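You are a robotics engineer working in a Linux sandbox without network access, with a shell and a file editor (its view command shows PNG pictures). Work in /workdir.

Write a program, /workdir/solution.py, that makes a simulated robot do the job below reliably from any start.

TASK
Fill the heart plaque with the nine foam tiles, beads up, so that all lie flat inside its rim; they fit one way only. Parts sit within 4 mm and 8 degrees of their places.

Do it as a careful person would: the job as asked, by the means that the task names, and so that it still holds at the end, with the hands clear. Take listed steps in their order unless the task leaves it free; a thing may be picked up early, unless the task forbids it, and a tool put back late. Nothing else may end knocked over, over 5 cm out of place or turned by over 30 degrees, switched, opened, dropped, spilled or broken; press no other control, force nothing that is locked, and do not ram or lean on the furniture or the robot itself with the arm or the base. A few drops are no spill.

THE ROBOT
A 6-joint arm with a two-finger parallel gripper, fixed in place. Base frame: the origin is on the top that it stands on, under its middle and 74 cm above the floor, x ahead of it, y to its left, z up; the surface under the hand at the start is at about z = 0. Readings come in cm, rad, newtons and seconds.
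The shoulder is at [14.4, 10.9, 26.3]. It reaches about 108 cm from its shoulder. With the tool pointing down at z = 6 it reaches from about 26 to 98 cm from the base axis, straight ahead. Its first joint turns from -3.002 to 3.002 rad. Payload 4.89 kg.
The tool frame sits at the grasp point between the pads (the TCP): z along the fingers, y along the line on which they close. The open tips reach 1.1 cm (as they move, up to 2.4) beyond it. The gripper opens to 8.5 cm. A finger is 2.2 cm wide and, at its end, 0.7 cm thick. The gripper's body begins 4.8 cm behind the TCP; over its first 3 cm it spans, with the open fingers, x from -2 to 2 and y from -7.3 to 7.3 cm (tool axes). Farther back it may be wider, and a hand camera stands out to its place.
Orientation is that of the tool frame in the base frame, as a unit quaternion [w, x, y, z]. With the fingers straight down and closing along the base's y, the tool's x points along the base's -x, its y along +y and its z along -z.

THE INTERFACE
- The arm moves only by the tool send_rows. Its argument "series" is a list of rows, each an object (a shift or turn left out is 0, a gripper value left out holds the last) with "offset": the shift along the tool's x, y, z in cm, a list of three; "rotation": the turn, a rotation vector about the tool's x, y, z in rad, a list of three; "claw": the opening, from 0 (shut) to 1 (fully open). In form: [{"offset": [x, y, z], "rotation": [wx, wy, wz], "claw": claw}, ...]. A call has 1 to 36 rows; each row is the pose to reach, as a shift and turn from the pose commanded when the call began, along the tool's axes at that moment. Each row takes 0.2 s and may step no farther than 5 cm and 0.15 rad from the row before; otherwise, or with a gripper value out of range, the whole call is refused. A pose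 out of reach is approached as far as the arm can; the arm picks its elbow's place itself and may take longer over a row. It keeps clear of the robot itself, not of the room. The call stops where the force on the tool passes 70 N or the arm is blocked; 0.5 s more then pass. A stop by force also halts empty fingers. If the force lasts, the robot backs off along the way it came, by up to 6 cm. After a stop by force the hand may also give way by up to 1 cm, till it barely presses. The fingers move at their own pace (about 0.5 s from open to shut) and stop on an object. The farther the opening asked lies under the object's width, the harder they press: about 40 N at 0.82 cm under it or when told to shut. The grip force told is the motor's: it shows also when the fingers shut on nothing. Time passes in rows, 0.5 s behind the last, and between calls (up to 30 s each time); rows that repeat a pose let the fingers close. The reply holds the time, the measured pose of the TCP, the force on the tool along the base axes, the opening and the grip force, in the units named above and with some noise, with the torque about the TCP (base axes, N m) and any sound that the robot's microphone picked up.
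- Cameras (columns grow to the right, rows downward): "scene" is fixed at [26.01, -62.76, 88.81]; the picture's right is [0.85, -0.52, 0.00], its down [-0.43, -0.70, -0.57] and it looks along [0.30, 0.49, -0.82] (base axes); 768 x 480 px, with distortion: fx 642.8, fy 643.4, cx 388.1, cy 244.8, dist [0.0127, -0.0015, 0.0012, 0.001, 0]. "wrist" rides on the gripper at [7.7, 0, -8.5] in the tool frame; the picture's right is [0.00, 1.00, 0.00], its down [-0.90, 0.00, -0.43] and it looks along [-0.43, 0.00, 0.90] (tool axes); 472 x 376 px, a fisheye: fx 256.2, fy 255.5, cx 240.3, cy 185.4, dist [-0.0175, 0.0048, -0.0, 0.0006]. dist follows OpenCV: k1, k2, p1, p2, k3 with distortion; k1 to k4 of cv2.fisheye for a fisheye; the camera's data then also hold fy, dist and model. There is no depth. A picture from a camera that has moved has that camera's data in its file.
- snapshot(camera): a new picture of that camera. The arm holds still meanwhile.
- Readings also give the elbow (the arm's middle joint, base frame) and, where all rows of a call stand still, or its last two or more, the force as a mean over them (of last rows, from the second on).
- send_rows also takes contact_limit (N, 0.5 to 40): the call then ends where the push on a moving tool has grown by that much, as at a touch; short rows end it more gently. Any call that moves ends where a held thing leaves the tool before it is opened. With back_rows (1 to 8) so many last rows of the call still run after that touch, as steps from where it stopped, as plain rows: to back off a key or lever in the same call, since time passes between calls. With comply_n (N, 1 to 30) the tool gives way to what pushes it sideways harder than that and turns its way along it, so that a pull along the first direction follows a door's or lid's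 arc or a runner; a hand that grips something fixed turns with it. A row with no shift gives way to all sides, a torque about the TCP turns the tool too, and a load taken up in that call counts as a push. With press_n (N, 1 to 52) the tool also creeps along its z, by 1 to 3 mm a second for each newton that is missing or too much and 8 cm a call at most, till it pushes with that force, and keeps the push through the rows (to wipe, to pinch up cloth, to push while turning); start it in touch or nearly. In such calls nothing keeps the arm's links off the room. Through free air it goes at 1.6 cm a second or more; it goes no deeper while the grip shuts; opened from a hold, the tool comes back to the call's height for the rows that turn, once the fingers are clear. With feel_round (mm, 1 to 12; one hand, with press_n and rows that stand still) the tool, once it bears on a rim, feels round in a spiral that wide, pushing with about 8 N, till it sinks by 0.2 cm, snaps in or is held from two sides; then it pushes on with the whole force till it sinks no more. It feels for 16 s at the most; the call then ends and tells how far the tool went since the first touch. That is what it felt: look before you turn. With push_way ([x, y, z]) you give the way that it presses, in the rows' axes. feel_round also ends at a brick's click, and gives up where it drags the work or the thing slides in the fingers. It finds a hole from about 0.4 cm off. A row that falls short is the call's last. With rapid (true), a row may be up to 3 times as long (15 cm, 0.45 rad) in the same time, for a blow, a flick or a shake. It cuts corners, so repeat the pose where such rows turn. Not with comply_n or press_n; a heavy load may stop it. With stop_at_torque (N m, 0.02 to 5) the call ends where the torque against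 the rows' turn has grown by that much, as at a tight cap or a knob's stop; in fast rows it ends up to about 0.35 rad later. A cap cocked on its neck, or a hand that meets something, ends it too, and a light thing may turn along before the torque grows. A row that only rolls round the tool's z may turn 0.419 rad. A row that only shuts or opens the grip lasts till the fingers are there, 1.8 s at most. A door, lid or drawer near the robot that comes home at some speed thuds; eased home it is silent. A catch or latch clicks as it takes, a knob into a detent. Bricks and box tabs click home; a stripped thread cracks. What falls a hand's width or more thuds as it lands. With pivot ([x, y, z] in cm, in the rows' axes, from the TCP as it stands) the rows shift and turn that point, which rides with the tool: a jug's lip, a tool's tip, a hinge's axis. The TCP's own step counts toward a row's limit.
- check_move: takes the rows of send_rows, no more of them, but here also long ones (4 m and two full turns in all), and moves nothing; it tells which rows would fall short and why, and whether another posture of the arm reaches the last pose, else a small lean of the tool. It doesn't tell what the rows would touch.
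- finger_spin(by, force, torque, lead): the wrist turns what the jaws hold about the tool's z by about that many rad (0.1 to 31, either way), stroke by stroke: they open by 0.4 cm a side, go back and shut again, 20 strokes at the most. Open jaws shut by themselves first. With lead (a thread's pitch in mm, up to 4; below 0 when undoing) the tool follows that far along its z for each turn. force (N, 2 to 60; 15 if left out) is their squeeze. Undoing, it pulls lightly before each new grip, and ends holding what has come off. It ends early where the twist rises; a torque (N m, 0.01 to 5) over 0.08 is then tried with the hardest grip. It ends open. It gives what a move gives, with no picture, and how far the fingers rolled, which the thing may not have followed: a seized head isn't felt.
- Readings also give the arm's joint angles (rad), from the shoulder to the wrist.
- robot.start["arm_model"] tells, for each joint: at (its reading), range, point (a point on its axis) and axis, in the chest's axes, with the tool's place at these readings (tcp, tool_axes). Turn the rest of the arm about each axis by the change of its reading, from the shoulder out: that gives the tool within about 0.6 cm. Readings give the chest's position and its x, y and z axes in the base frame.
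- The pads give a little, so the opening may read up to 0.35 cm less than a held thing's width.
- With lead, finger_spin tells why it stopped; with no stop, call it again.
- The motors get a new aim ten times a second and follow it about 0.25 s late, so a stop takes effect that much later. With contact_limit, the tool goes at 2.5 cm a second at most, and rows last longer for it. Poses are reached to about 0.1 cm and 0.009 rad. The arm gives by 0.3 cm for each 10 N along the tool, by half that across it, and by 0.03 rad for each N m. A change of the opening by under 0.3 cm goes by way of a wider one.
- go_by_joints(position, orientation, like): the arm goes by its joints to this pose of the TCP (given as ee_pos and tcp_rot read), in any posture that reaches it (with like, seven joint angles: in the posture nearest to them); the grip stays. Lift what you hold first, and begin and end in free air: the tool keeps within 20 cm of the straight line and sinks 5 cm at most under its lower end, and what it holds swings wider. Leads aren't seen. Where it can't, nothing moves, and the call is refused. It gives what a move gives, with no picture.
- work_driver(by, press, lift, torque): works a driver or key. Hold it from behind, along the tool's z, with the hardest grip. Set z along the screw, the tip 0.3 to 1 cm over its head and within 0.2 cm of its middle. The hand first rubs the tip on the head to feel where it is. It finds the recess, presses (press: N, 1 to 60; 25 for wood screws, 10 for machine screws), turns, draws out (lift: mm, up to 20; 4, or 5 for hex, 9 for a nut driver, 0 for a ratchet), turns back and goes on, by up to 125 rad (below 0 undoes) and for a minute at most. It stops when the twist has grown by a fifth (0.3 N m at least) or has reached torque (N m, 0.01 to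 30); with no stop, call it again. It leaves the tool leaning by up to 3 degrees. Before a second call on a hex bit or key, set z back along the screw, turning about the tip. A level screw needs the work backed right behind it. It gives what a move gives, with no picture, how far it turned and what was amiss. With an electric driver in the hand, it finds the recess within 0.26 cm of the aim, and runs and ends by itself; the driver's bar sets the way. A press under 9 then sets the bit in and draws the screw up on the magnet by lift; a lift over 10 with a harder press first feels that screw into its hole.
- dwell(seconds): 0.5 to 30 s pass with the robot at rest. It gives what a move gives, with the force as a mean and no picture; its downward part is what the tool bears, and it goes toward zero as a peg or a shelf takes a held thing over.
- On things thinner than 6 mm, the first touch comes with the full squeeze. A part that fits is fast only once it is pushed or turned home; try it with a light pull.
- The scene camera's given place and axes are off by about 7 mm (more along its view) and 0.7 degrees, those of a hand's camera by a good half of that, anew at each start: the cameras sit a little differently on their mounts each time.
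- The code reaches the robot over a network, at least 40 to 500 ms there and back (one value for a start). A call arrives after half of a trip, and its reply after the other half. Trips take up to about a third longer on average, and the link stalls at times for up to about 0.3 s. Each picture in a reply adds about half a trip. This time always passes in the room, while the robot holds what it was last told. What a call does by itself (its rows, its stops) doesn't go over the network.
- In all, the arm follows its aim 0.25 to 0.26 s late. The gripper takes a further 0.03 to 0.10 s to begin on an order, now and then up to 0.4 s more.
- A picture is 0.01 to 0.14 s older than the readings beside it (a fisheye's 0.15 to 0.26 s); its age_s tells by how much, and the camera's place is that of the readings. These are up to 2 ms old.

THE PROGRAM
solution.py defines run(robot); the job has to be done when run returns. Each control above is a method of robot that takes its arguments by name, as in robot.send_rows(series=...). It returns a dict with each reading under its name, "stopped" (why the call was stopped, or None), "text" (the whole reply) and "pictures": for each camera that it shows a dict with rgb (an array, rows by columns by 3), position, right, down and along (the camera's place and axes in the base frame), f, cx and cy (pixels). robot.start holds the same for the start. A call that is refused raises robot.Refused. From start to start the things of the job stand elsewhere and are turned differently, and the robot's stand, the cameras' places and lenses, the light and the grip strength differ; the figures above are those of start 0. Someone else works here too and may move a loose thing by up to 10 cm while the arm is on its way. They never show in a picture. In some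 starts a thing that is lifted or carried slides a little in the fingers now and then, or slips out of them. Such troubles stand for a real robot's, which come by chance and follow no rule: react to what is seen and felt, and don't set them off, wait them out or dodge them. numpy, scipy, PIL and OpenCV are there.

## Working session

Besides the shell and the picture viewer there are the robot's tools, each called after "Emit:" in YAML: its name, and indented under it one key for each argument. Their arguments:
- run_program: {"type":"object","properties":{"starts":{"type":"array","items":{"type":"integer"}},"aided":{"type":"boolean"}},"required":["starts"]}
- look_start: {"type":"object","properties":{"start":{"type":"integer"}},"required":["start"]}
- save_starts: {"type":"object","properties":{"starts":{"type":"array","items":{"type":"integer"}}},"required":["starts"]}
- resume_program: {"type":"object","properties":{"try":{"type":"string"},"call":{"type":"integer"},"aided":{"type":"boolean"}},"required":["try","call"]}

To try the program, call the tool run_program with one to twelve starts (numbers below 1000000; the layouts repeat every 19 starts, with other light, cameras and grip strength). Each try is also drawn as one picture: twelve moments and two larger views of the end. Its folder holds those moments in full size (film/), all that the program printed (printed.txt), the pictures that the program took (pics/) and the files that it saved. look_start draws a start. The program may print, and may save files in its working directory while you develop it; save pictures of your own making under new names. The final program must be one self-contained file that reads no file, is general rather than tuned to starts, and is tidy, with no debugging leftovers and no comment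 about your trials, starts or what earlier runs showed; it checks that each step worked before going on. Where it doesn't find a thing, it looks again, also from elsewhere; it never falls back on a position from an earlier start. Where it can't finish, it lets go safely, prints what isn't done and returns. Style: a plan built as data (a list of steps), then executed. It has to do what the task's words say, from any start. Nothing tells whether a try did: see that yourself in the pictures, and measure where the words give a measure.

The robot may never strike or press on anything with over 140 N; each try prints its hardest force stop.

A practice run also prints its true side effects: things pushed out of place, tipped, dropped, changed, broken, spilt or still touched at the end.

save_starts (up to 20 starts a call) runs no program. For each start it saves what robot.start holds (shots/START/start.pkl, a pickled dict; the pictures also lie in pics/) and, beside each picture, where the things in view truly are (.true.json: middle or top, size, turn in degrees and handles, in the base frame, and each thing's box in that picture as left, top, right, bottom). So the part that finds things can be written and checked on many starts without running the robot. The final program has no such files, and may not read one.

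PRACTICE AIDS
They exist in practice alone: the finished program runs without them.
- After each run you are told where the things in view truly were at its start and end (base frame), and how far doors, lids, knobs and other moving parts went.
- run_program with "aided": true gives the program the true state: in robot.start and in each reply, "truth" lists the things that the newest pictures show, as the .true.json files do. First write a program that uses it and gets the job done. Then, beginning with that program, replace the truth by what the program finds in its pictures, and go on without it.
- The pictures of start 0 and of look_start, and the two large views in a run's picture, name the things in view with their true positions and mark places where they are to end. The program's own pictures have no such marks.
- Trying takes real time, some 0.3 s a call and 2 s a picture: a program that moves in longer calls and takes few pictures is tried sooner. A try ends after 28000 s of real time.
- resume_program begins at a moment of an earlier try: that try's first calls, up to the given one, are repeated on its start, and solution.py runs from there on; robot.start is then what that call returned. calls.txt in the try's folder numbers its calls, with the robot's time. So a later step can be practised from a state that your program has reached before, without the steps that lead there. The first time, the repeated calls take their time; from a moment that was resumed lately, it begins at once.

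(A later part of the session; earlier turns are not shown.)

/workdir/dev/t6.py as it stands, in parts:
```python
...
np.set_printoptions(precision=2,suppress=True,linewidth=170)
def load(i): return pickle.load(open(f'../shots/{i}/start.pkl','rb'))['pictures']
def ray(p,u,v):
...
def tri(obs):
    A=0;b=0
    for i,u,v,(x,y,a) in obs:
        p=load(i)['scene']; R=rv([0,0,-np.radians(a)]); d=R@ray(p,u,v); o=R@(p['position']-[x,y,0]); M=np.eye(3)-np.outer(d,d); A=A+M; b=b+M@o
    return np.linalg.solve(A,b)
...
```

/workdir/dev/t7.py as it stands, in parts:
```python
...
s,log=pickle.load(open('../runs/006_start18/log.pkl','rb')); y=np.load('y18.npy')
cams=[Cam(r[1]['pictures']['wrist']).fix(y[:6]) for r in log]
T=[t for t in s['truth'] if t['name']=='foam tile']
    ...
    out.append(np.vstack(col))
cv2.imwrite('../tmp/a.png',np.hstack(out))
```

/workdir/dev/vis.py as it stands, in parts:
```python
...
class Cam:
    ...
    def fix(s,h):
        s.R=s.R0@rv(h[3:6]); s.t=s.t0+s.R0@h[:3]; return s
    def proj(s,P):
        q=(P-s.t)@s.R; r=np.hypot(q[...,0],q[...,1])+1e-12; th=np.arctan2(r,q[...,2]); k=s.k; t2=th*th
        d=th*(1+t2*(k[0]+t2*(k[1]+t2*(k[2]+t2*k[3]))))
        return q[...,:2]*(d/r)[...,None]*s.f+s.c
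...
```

```bash
cd /workdir && cat dev/t5.py && cat dev/lp.py && cat solution.py
```

```text
from vis import *
np.set_printoptions(precision=3,suppress=True,linewidth=170)
src=open('t3.py').read(); exec(src[src.index('def half'):src.index('r=least')])
p=[3.997,3.17,5.097,8.638]; H=outline(*p)
S=pickle.load(open('shapes2.pkl','rb')); S['red']=pickle.load(open('shapes.pkl','rb'))['red']*0.982
PL=pickle.load(open('placed.pkl','rb')); names=list(S)
def edges(V):
    E=np.roll(V,-1,0)-V; L=np.linalg.norm(E,axis=1); return V+E/2,np.c_[E[:,1],-E[:,0]]/L[:,None],L
hm,hn,hl=edges(H)
nb={}
for a in names:
    m,n,l=edges(PL[a]); nb[a]=[]
    for k in range(len(m)):
        got=[b for b in names if b!=a and np.any(np.linalg.norm(edges(PL[b])[0]-m[k],axis=1)<0.4)]
        nb[a].append(got[0] if got else int(np.argmax(hn@n[k]-0.05*np.abs(((hm-m[k])*hn).sum(1)-0.46))))
print(nb)
def lines(a,x):
    seeds=x[27:45].reshape(9,2); s=seeds[names.index(a)]; out=[]
    for b in nb[a]:
        if isinstance(b,str):
            t=seeds[names.index(b)]; n=(t-s)/np.linalg.norm(t-s); out.append((n,n@(s+t)/2-x[45]/2))
        else: out.append((hn[b],hn[b]@hm[b]-x[46]))
    return out
def poly(a,x):
    L=lines(a,x); return np.array([np.linalg.solve([L[k-1][0],L[k][0]],[L[k-1][1],L[k][1]]) for k in range(len(L))])
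def fun(x):
    r=[]
    for i,a in enumerate(names):
        V=S[a]@rv([0,0,x[3*i+2]])[:2,:2].T+x[3*i:3*i+2]; E=np.roll(V,-1,0)-V
        for k,(n,d) in enumerate(lines(a,x)):
            w=np.sqrt(np.linalg.norm(E[k])/3)
            r+=[w*(n@(V[k]+f*E[k])-d) for f in (0.21,0.79)]
    return np.array(r)
x=np.r_[np.concatenate([np.r_[PL[a].mean(0)-S[a].mean(0),0] for a in names]),np.concatenate([PL[a].mean(0) for a in names]),0.1,0.55]
r=least_squares(fun,x); x=r.x
print(np.std(r.fun),np.abs(r.fun).max(),x[27:])
out={}
for i,a in enumerate(names):
    V=poly(a,x); m=cv2.moments(V.astype(np.float32)); c=np.array([m['m10'],m['m01']])/m['m00']
    print(a,np.ptp(V,axis=0),'centroid',c,'box',(V.max(0)+V.min(0))/2,round(m['m00'],1)); out[a]=V
pickle.dump((out,x[:27].reshape(9,3)),open('model.pkl','wb'))
exec(open('t5.py').read().split('def lines')[0].replace('print(nb)',''))
from scipy.optimize import linprog
import random
P=pickle.load(open('model.pkl','rb'))[0]
cen={}
for a in names:
    m=cv2.moments(P[a].astype(np.float32)); cen[a]=np.array([m['m10'],m['m01']])/m['m00']
def J(a,p,n): d=p-cen[a]; return np.r_[n,-d[1]*n[0]+d[0]*n[1]]
def solve(order,lim=0.14,rot=0.0,show=False):
    A=[];b=[];N=64
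    for i,a in enumerate(names):
        m,n,l=edges(P[a])
        for k,o in enumerate(nb[a]):
            for p in (P[a][k],P[a][(k+1)%len(m)]):
                r=np.zeros(N); r[3*i:3*i+3]=J(a,p,n[k]); e=np.zeros(N); e[27+3*i:30+3*i]=J(a,p,n[k]); e[54+i]=1
                if isinstance(o,str):
                    j=names.index(o); r[3*j:3*j+3]=e[3*j:3*j+3]=-J(o,p,n[k]); A.append(r); b.append(0.11-0.02)
                    if order.index(o)<order.index(a): A.append(e); b.append(0.11)
                else: A+=[r,e]; b+=[0.05,0.05+0.08]
        r=np.zeros(N); r[63]=1; r[54+i]=-1; A.append(r); b.append(0)
    r=linprog(np.r_[np.zeros(54),-0.1*np.ones(9),-1],A,b,bounds=[(-lim,lim),(-lim,lim),(-rot,rot)]*9+[(-.4,.4),(-.4,.4),(-rot,rot)]*9+[(0,0.25)]*10)
    if show:
        for a in order: i=names.index(a); print(a,r.x[3*i:3*i+3],r.x[27+3*i:30+3*i],round(r.x[54+i],3))
    return -r.fun
if __name__=='__main__':
  res=[]
  for t in range(8):
    o=names[:]; random.shuffle(o); v=solve(o)
    for it in range(200):
        q=o[:]; q.insert(random.randrange(9),q.pop(random.randrange(9))); w=solve(q)
        if w>=v-1e-9: o,v=q,w
    print(round(v,3),o); res.append((v,o))
  solve(max(res)[1],show=True)
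  print(solve('white teal orange blue pink green yellow red purple'.split(),show=True))
import pickle, time
import numpy as np
from scipy.spatial.transform import Rotation as Rot

def pose_of(r):
    w,x,y,z=r['tcp_rot']
    return np.array(r['ee_pos'],float), Rot.from_quat([x,y,z,w]).as_matrix()
DOWN=np.diag([-1.,1,-1])
def rv(v): return Rot.from_rotvec(v).as_matrix()
def down(yaw): return rv([0,0,yaw])@DOWN

def run(robot):
    st={'r':robot.start,'cmd':pose_of(robot.start)}
    log=[]
    def move(p,R,claw=None,hold=0,**kw):
        p0,R0=st['cmd']; p=np.array(p,float)
        d=R0.T@(p-p0); w=Rot.from_matrix(R0.T@R).as_rotvec()
        n=int(max(np.linalg.norm(d)/4.5,np.linalg.norm(w)/0.14))+1
        rows=[{'offset':list(d*min(k,n)/n),'rotation':list(w*min(k,n)/n)} for k in range(1,n+1+hold)]
        if claw is not None: rows[0]['claw']=claw
        r=robot.send_rows(series=rows,**kw); st['r']=r; st['cmd']=(p,R)
        p1,R1=pose_of(r)
        print('move',np.round(p,2),'err',np.round(p1-p,3),np.round(Rot.from_matrix(R1@R.T).as_rotvec(),4),r['stopped'],r['clock'],r['width'],r['contact_force'])
        return r
    def snap(tag):
        r=robot.snapshot(camera='wrist')
        log.append((tag,dict(r),dict(st['r']),st['cmd']))
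    T=robot.start['truth']
    if isinstance(T,dict): T=T['things']
    tiles=[t for t in T if t['name']=='foam tile']
    c=np.array([t for t in T if t['name']=='heart mosaic board'][0]['centre']); c[2]=0; C=c
    def azf(c): return np.arctan2(c[1],c[0]-6)-np.arcsin(13.3/np.hypot(c[1],c[0]-6))
    az=azf(c)
    print(robot.check_move(series=[{'offset':[0,0,1]}]))
    print(robot.check_move(series=[{'offset':[0,0,1]},{'offset':[-80,0,1]}]))
    print(robot.check_move(series=[{'rotation':[0,0,3]},{'rotation':[0,0,6]}]))
    for y,dx,dy,z,tx,ty in [(0,-3,0,30,0,0),(-2.0,-3,3,8,0,0),(-0.7,-2,-3,8,0,0.3),(0.7,-3,3,8,0,0),(2.0,-2,-3,8,0,0.3)]:
        R=down(az+y)
        move(c+R[:,0]*dx+R[:,1]*dy+[0,0,z],R@rv([tx,ty,0]),hold=3); snap('cal')
    for i,t in enumerate(tiles):
        c=np.r_[t['centre'][:2],0]
        if np.hypot(c[1],c[0]-6)<33 or not (t['tilt'] or i==8): continue
        R=down(azf(c)+1.57)
        move(np.r_[st['cmd'][0][:2],14],st['cmd'][1])
        move(C+[0,0,14],down(az+1.57))
        move((c+C)/2+[0,0,28],R,hold=2); snap('survey')
        for dx,dy in ((-6,3),(-4,-3)):
            move(c+R[:,0]*dx+R[:,1]*dy+[0,0,9],R,hold=3); snap(tuple(t['size']))
    pickle.dump((robot.start,log),open('log.pkl','wb'))
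```

```bash
cd /workdir && cat > tmp/m.py <<'E'
import pickle,cv2,numpy as np
ims=[]
for i in range(19):
    s=pickle.load(open(f'shots/{i}/start.pkl','rb'))
    im=s['pictures']['scene']['rgb'][...,::-1].copy()
    im=cv2.resize(im,(480,300),interpolation=cv2.INTER_AREA); cv2.putText(im,str(i),(5,25),0,0.8,(0,0,255),2)
    ims.append(im)
ims.append(ims[0]*0)
cv2.imwrite('tmp/a.png',np.vstack([np.hstack(ims[i:i+4]) for i in range(0,20,4)]))
ims=[]
for i in range(19):
    s=pickle.load(open(f'shots/{i}/start.pkl','rb'))
    im=s['pictures']['wrist']['rgb'][...,::-1].copy()
    im=cv2.resize(im,(378,300),interpolation=cv2.INTER_AREA); cv2.putText(im,str(i),(5,25),0,0.8,(0,0,255),2)
    ims.append(im)
    p=s['pictures']['wrist']; q=s['pictures']['scene']
    print(i,s['ee_pos'],s['tcp_rot'],p['rgb'].shape,round(p['f']),p['model'],q['rgb'].shape,q.get('model'),np.round(q['position']))
ims.append(ims[0]*0)
cv2.imwrite('tmp/b.png',np.vstack([np.hstack(ims[i:i+5]) for i in range(0,20,5)]))
print(s.keys()); print({k:v for k,v in p.items() if k!='rgb'}); print(s['arm_model'])
E
python3 tmp/m.py; cat shots/0/pics/*scene*.true.json | head -c 2500
```

```text
0 [46.86, -14.5, 31.01] [0.0, 0.0, 1.0, 0.0] (376, 472, 3) 256 fisheye (480, 768, 3) radial [ 26. -63.  89.]
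1 [33.9, 51.93, 31.61] [0.0, 0.0, 1.0, 0.0] (376, 472, 3) 256 fisheye (480, 768, 3) radial [-55.  17. 111.]
2 [49.14, -22.45, 27.68] [0.0, 0.0, 1.0, 0.0] (376, 472, 3) 256 fisheye (480, 768, 3) radial [ 43. -87.  75.]
3 [27.69, 55.3, 27.02] [0.0, -0.001, 1.0, 0.0] (376, 472, 3) 256 fisheye (480, 768, 3) radial [-54.  24.  66.]
4 [47.06, 27.25, 25.13] [0.0, 0.0, 1.0, 0.0] (376, 472, 3) 256 fisheye (480, 768, 3) radial [76. 33. 89.]
5 [29.3, -43.53, 27.2] [0.0, 0.0, 1.0, 0.0] (376, 472, 3) 256 fisheye (480, 768, 3) radial [ 35. -95.  60.]
6 [48.71, 15.16, 30.01] [0.0, 0.0, 1.0, 0.0] (376, 472, 3) 256 fisheye (480, 768, 3) radial [ -2. -45.  92.]
7 [57.3, 29.65, 32.78] [0.001, 0.0, 1.0, 0.0] (376, 472, 3) 256 fisheye (480, 768, 3) radial [ 23. -28.  86.]
8 [53.06, 8.28, 33.04] [0.0, 0.001, 1.0, 0.0] (376, 472, 3) 256 fisheye (480, 768, 3) radial [-15.  36.  90.]
9 [32.06, 32.96, 30.59] [0.0, 0.001, 1.0, 0.0] (376, 472, 3) 256 fisheye (480, 768, 3) radial [ 78. -47. 110.]
10 [53.27, 14.04, 32.84] [0.0, 0.0, 1.0, 0.0] (376, 472, 3) 256 fisheye (480, 768, 3) radial [ 27. -69.  99.]
11 [32.99, -38.01, 29.04] [0.0, 0.0, 1.0, 0.0] (376, 472, 3) 256 fisheye (480, 768, 3) radial [23. 39. 81.]
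12 [16.61, 47.76, 35.2] [0.0, 0.0, 1.0, 0.0] (376, 472, 3) 256 fisheye (480, 768, 3) radial [105.  21.  93.]
13 [54.46, 28.54, 24.99] [0.001, 0.0, 1.0, 0.0] (376, 472, 3) 256 fisheye (480, 768, 3) radial [ 15. -65.  72.]
14 [59.01, 14.05, 31.84] [0.0, 0.001, 1.0, 0.0] (376, 472, 3) 256 fisheye (480, 768, 3) radial [-36. -87.  84.]
15 [53.43, 16.64, 30.46] [0.0, 0.0, 1.0, 0.0] (376, 472, 3) 256 fisheye (480, 768, 3) radial [-5. 54. 85.]
16 [8.88, 60.98, 33.42] [0.0, 0.0, 1.0, 0.0] (376, 472, 3) 256 fisheye (480, 768, 3) radial [ 74. -24.  94.]
17 [37.19, 24.69, 29.7] [0.0, 0.0, 1.0, 0.0] (376, 472, 3) 256 fisheye (480, 768, 3) radial [ 75. -37.  64.]
18 [35.86, 43.96, 34.29] [0.0, 0.0, 1.0, 0.0] (376, 472, 3) 256 fisheye (480, 768, 3) radial [ 87. -20.  76.]
dict_keys(['stopped', 'text', 'clock', 'ee_pos', 'tcp_rot', 'contact_force', 'wrist_torque', 'width', 'gripper_force', 'joint angles', 'elbow', 'chest position', 'chest axes', 'pictures', 'arm_model'])
{'position': array([28.03, 43.87, 42.72]), 'right': array([ 5.e-04,  1.e+00, -1.e-04]), 'down': array([ 9.026e-01, -3.000e-04,  4.306e-01]), 'along': array([ 4.306e-01, -3.000e-04, -9.026e-01]), 'f': 256.2, 'cx': 240.3, 'cy': 185.4, 'fy': 255.5, 'dist': array([-0.0175,  0.0048, -0.    ,  0.0006]), 'model': 'fisheye', 'age_s': 0.219}
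{'at': [0.71977, 0.08412, 0.0, 1.74882, 1.83294, 1.5708, 0.71925], 'range': [[-2.96706, 2.96706], [-1.65806, 1.95477], [0.0, 0.0], [0.03491, 2.86234], [-1.15192, 4.76475], [-2.96706, 2.96706], [-3.05433, 3.05433]], 'point': [[6.0, 0.0, 0.0], [-3.1, 10.38, 0.0], [-3.1, 10.38, 0.0], [8.22, 2.88, 42.35], [36.69, 27.84, 32.2], [28.32, 37.39, 32.2], [35.84, 43.98, 22.2]], 'axis': [[0.0, 0.0, 1.0], [-0.6592, 0.752, 0.0], [0.0, 0.0, 0.0], [-0.6592, 0.752, 0.0], [0.6592, -0.752, 0.0], [-0.752, -0.6592, 0.0], [0.0, 0.0001, -1.0]], 'slides': [False, False, False, False, False, False, False], 'tcp': [35.84, 43.98, 7.99], 'tool_axes': [[-1.0, -0.0005, 0.0], [-0.0005, 1.0, 0.0001], [0.0, 0.0001, -1.0]]}
{"time_s": 0.0, "things": [{"name": "foam tile", "centre": [79.4, -42.4, 1.8], "size": [4.5, 5.9, 2.0], "yaw": 107.0, "tilt": 0, "foot_top_z": [0.8, 2.9], "box": [605, 316, 640, 354]}, {"name": "foam tile", "centre": [36.5, -25.0, 1.6], "size": [5.1, 6.1, 2.0], "yaw": -162.0, "tilt": 10, "foot_top_z": [0.0, 3.2], "box": [300, 359, 335, 405]}, {"name": "foam tile", "centre": [81.7, -25.8, 1.8], "size": [4.4, 5.9, 2.0], "yaw": -154.0, "tilt": 0, "foot_top_z": [0.8, 2.9], "box": [547, 233, 574, 268]}, {"name": "foam tile", "centre": [52.4, 8.1, 1.6], "size": [4.7, 7.4, 2.0], "yaw": -26.0, "tilt": 11, "foot_top_z": [-0.2, 3.4], "box": [297, 175, 324, 203]}, {"name": "foam tile", "centre": [62.3, -41.5, 1.8], "size": [5.6, 5.6, 2.0], "yaw": 112.0, "tilt": 0, "foot_top_z": [0.8, 2.9], "box": [506, 366, 541, 403]}, {"name": "foam tile", "centre": [73.7, -16.2, 1.8], "size": [4.9, 5.1, 2.0], "yaw": -27.0, "tilt": 0, "foot_top_z": [0.8, 2.9], "box": [472, 219, 501, 244]}, {"name": "foam tile", "centre": [45.6, 1.0, 1.8], "size": [5.8, 5.7, 2.0], "yaw": -87.0, "tilt": 0, "foot_top_z": [0.8, 2.9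], "box": [278, 216, 307, 241]}, {"name": "foam tile", "centre": [47.9, -33.1, 1.8], "size": [5.1, 5.4, 2.0], "yaw": -52.0, "tilt": 0, "foot_top_z": [0.8, 2.9], "box": [399, 368, 433, 405]}, {"name": "foam tile", "centre": [64.3, -29.9, 1.8], "size": [5.1, 5.8, 2.0], "yaw": -110.0, "tilt": 0, "foot_top_z": [0.8, 2.9], "box": [471, 304, 510, 331]}, {"name": "heart plaque", "centre": [53.6, -17.8, 1.6], "size": [18.8, 17.7, 1.5], "yaw": -45.0, "tilt": 0, "foot_top_z": [0.8, 2.3], "box": [339, 237, 454, 340]}, {"name": "heart mosaic board", "centre": [53.7, -17.7, 0.8], "size": [80.0, 32.0, 1.6], "yaw": -45.0, "tilt": 0, "foot_top_z": [0.0, 1.6], "box": [118, 174, 651, 449]}]}
```

View /workdir/tmp/a.png

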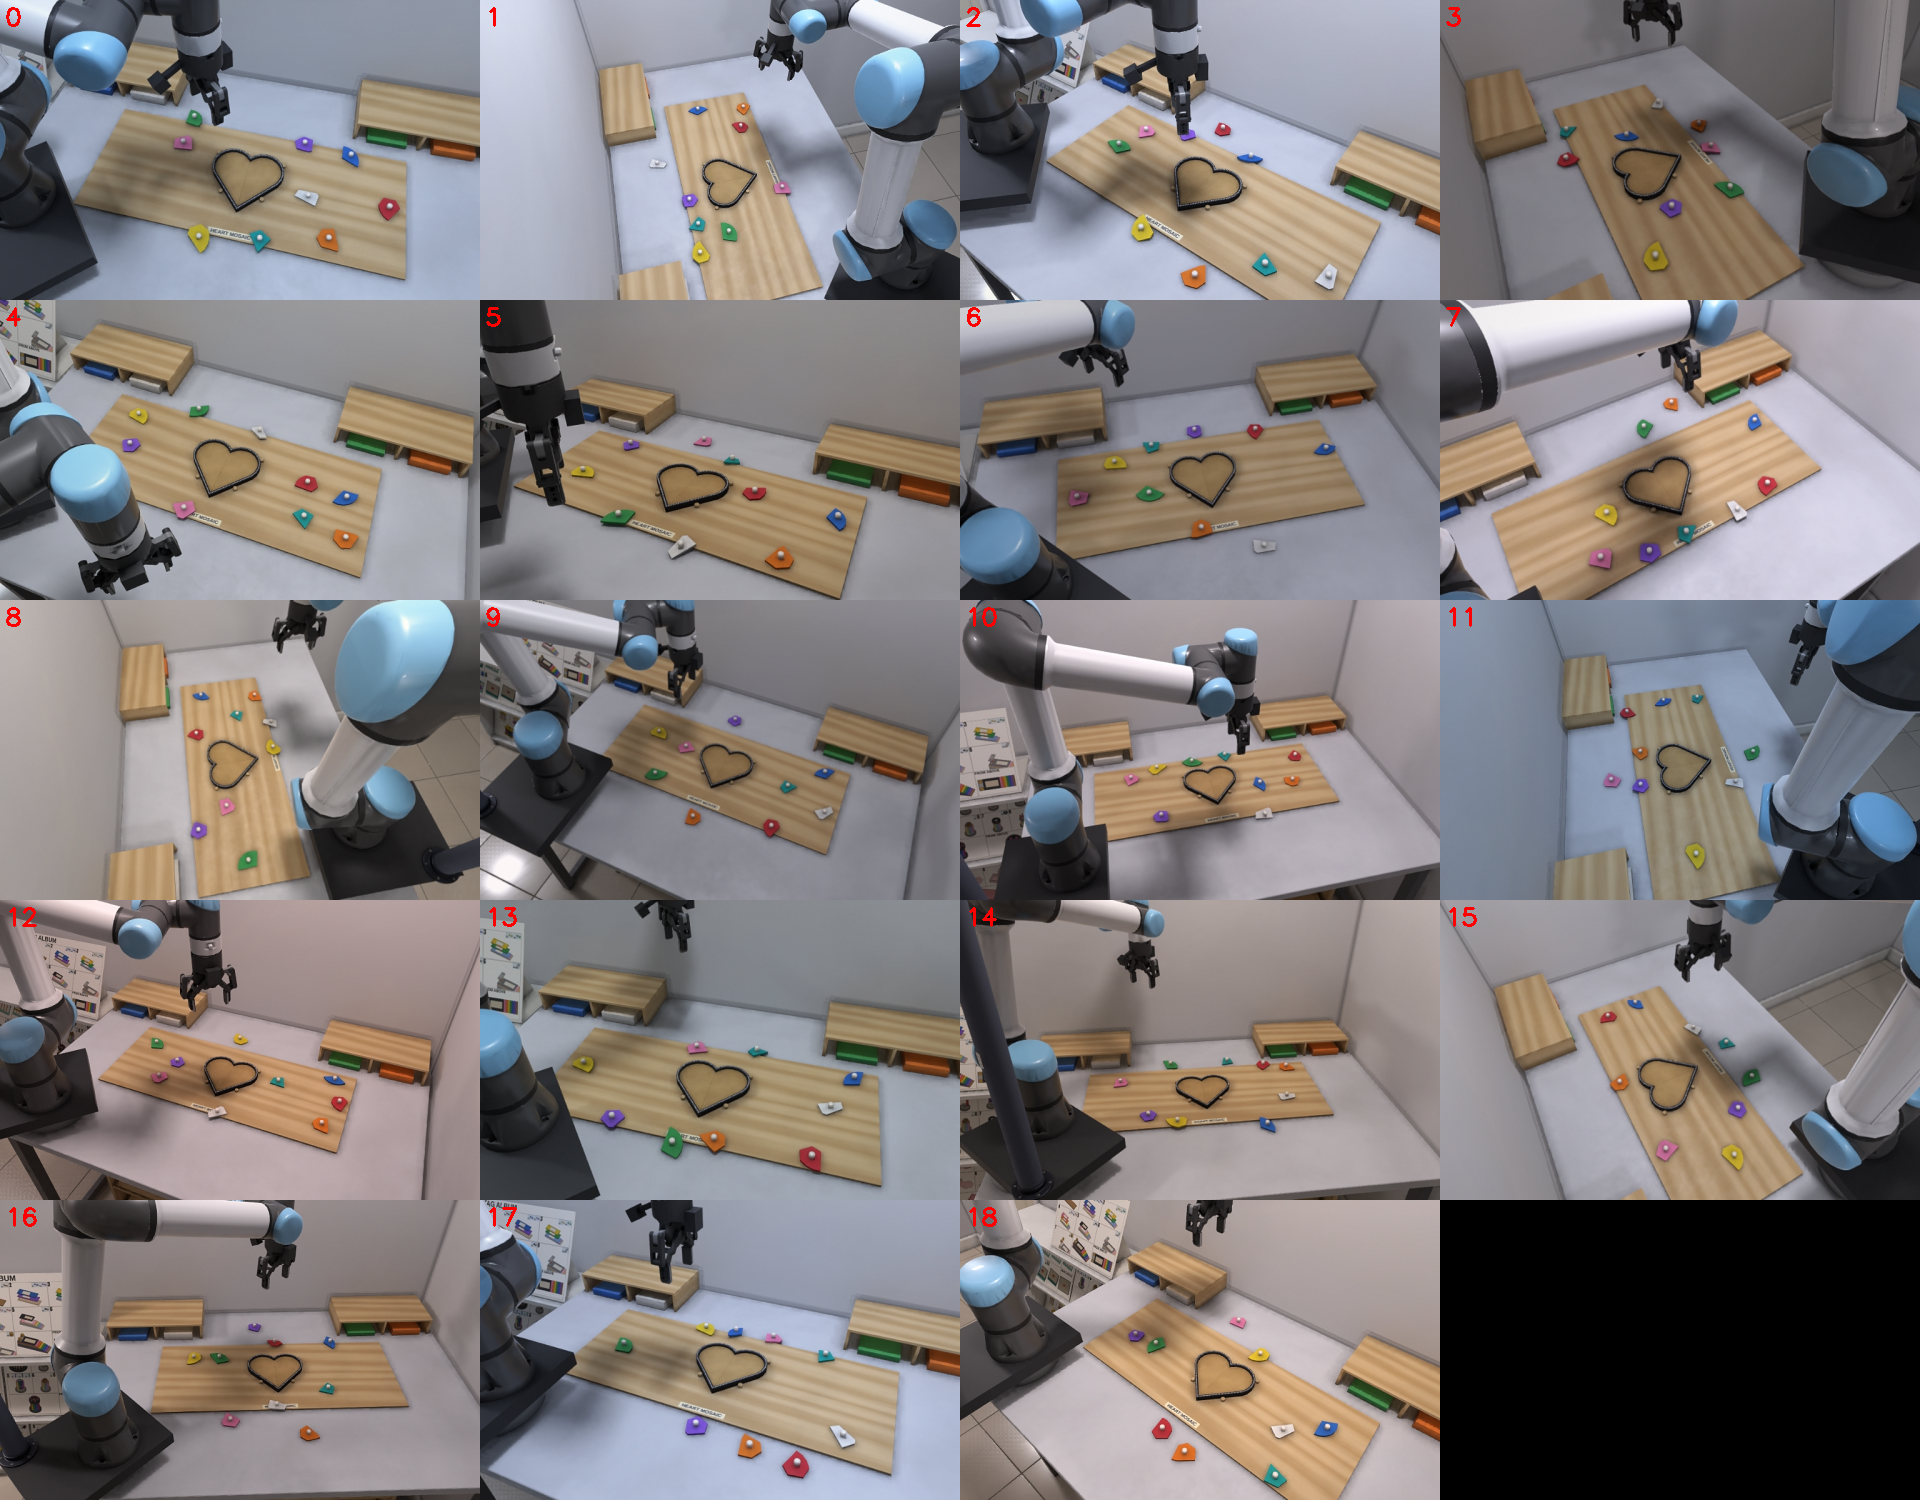

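View /workdir/tmp/b.png

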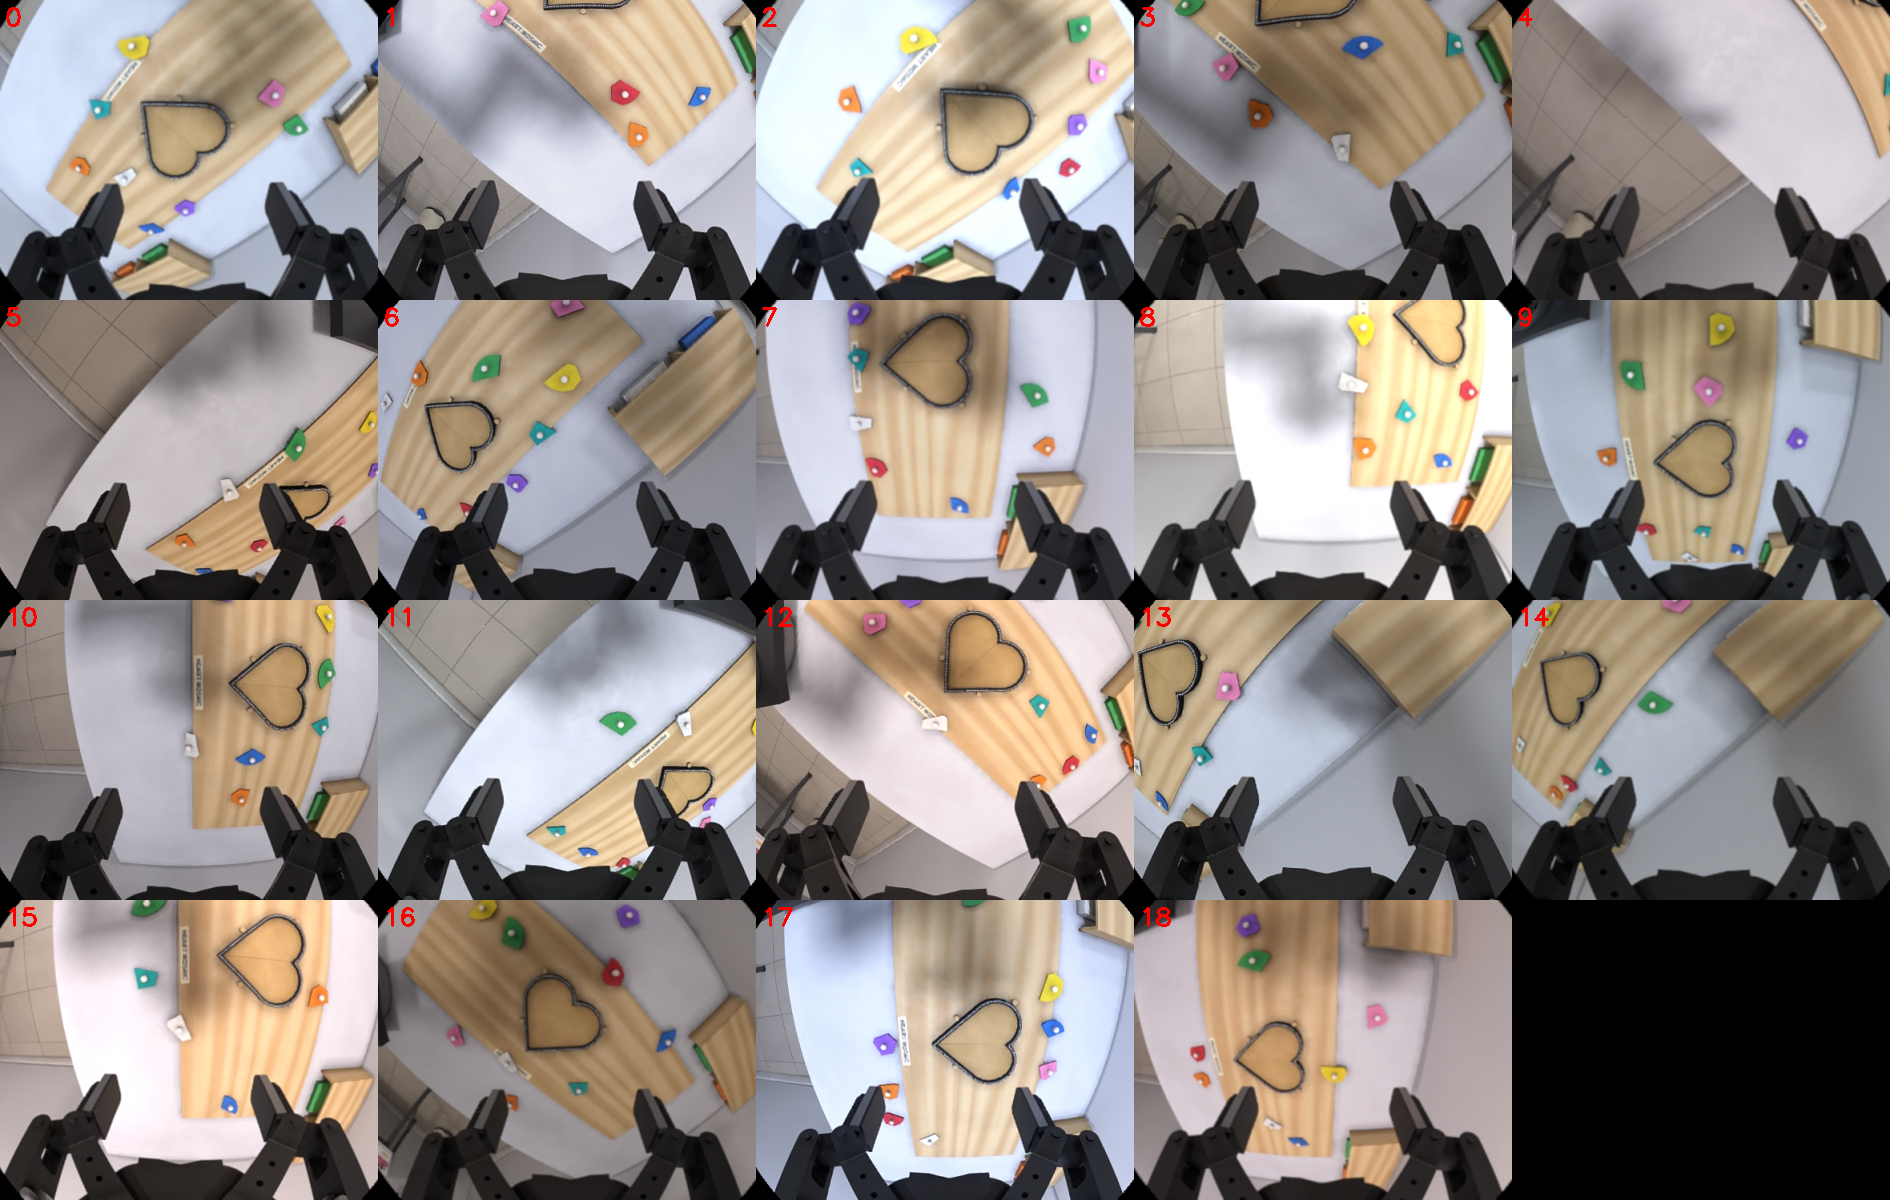

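```bash
cd /workdir/dev && cat > t8.py <<'E'
from vis import *
s,log=pickle.load(open('../runs/006_start18/log.pkl','rb'))
y=np.load('y18.npy')
out=[]
for i in (45,47,48,55):
    c=Cam(log[i][1]['pictures']['wrist']).fix(y[:6]); r=log[i][2]
    w,x,yy,z=r['tcp_rot']; R=Rot.from_quat([x,yy,z,w]).as_matrix(); p=c.t0+c.R0@[0,3.29,10.98]
    print(log[i][0],r['width'],R.T@(c.t0-p),(R.T@c.R0).round(4).tolist(), r['tcp_rot'], log[i][1]['pictures']['wrist']['position'],r['ee_pos'])
    X,Y=np.meshgrid(np.arange(6,-14,-0.025),np.arange(-12,12,0.025),indexing='ij')
    uv=c.proj(np.stack([X,Y,X*0+2.4],-1)@R.T+p).astype(np.float32)
    im=cv2.remap(c.rgb,uv[...,0],uv[...,1],cv2.INTER_CUBIC)[...,::-1].copy()
    im=(255*(im/255.)**0.7).astype(np.uint8)
    im[::40,::4]=(0,0,255); im[::4,::40]=(0,0,255); im[240]=(255,0,0); im[:,480]=(255,0,0)
    out.append(im)
cv2.imwrite('../tmp/a.png',np.vstack([np.hstack(out[:2]),np.hstack(out[2:])]))
P=pickle.load(open('model.pkl','rb'))[0]
for k,v in P.items(): print(k,np.round(v,2).tolist())
print(log[49][2]['text'])
E
python3 t8.py
```

```text
pre 2.78 [ 7.69207699e+00  5.81074900e-03 -8.49802435e+00] [[-0.0, -0.9028, -0.43], [1.0, 0.0003, -0.0006], [0.0007, -0.43, 0.9028]] [0.0, 0.751, -0.66, 0.0] [20.45 20.6  12.71] [19.6, 28.26, 4.29]
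lift 1.22 [ 7.68944026e+00  8.26756662e-03 -8.50040824e+00] [[-0.0003, -0.9029, -0.4298], [1.0, 0.0001, -0.0008], [0.0007, -0.4298, 0.9029]] [0.0, 0.751, -0.66, 0.0] [20.51 20.6  17.31] [19.67, 28.32, 8.87]
hover 1.22 [ 7.70778114  0.00915473 -8.48378017] [[-0.0011, -0.902, -0.4317], [1.0, -0.001, -0.0005], [0.0, -0.4317, 0.902]] [-0.002, 0.237, 0.972, 0.001] [43.26 34.51 14.5 ] [50.2, 31.07, 6.03]
hover 1.2 [ 7.70310751  0.0126574  -8.48801947] [[-0.0001, -0.9023, -0.4312], [1.0, 0.0005, -0.0013], [0.0014, -0.4312, 0.9022]] [0.0, 0.788, -0.616, 0.004] [53.04 18.75 14.33] [51.39, 26.27, 5.85]
red [[-4.56, 3.07], [-2.7, 1.83], [-0.06, 3.04], [-0.07, 5.6], [-1.32, 6.85], [-2.59, 7.5], [-4.03, 7.73]]
yellow [[0.04, 3.03], [2.34, 1.63], [3.78, 2.11], [5.19, 7.53], [4.0, 7.72], [2.59, 7.5], [1.32, 6.85], [0.03, 5.56]]
blue [[-5.4, 7.5], [-6.67, 6.85], [-7.68, 5.85], [-8.33, 4.58], [-8.55, 3.17], [-8.33, 1.81], [-4.65, 3.08], [-4.13, 7.7]]
green [[3.87, 2.1], [7.45, 0.04], [8.33, 1.76], [8.55, 3.17], [8.33, 4.58], [7.68, 5.85], [6.67, 6.85], [5.29, 7.56]]
orange [[-7.68, 0.48], [-4.85, -2.59], [-2.69, -0.85], [-2.75, 1.75], [-4.62, 2.99], [-8.3, 1.72]]
purple [[-2.6, -0.84], [0.43, -2.18], [1.31, -1.92], [2.28, 1.55], [-0.01, 2.95], [-2.65, 1.74]]
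pink [[1.4, -1.94], [3.87, -3.65], [7.27, 0.04], [3.81, 2.02], [2.38, 1.54]]
teal [[-4.78, -2.66], [-1.41, -6.32], [0.37, -2.26], [-2.64, -0.92]]
white [[-1.34, -6.39], [0.0, -7.85], [3.8, -3.72], [1.34, -2.01], [0.46, -2.27]]
clock: 295.7
ee_pos: [50.29, 31.05, 5.19]
tcp_rot: [-0.002, 0.237, 0.972, 0.001]
contact_force: [-0.2, 0.2, 0.9]
wrist_torque: [0.02, 0.02, -0.02]
width: 1.22
gripper_force: 21.6
joint angles: [0.36, 0.539, 0.0, 2.049, 2.588, 1.567, 0.838]
elbow: [26.11, 8.12, 62.6]
joints allow a turn about the tool's z of: [2.094, -3.84]
chest position: [0.0, 0.02, 26.3]
chest axes: [[1.0, 0.0, 0.0], [0.0, 1.0, 0.0], [0.0, 0.0, 1.0]]
stopped in row 10: the force on the tool changed by as much as was asked; the commanded pose now lies on the row's line, as far along as the tool got
```

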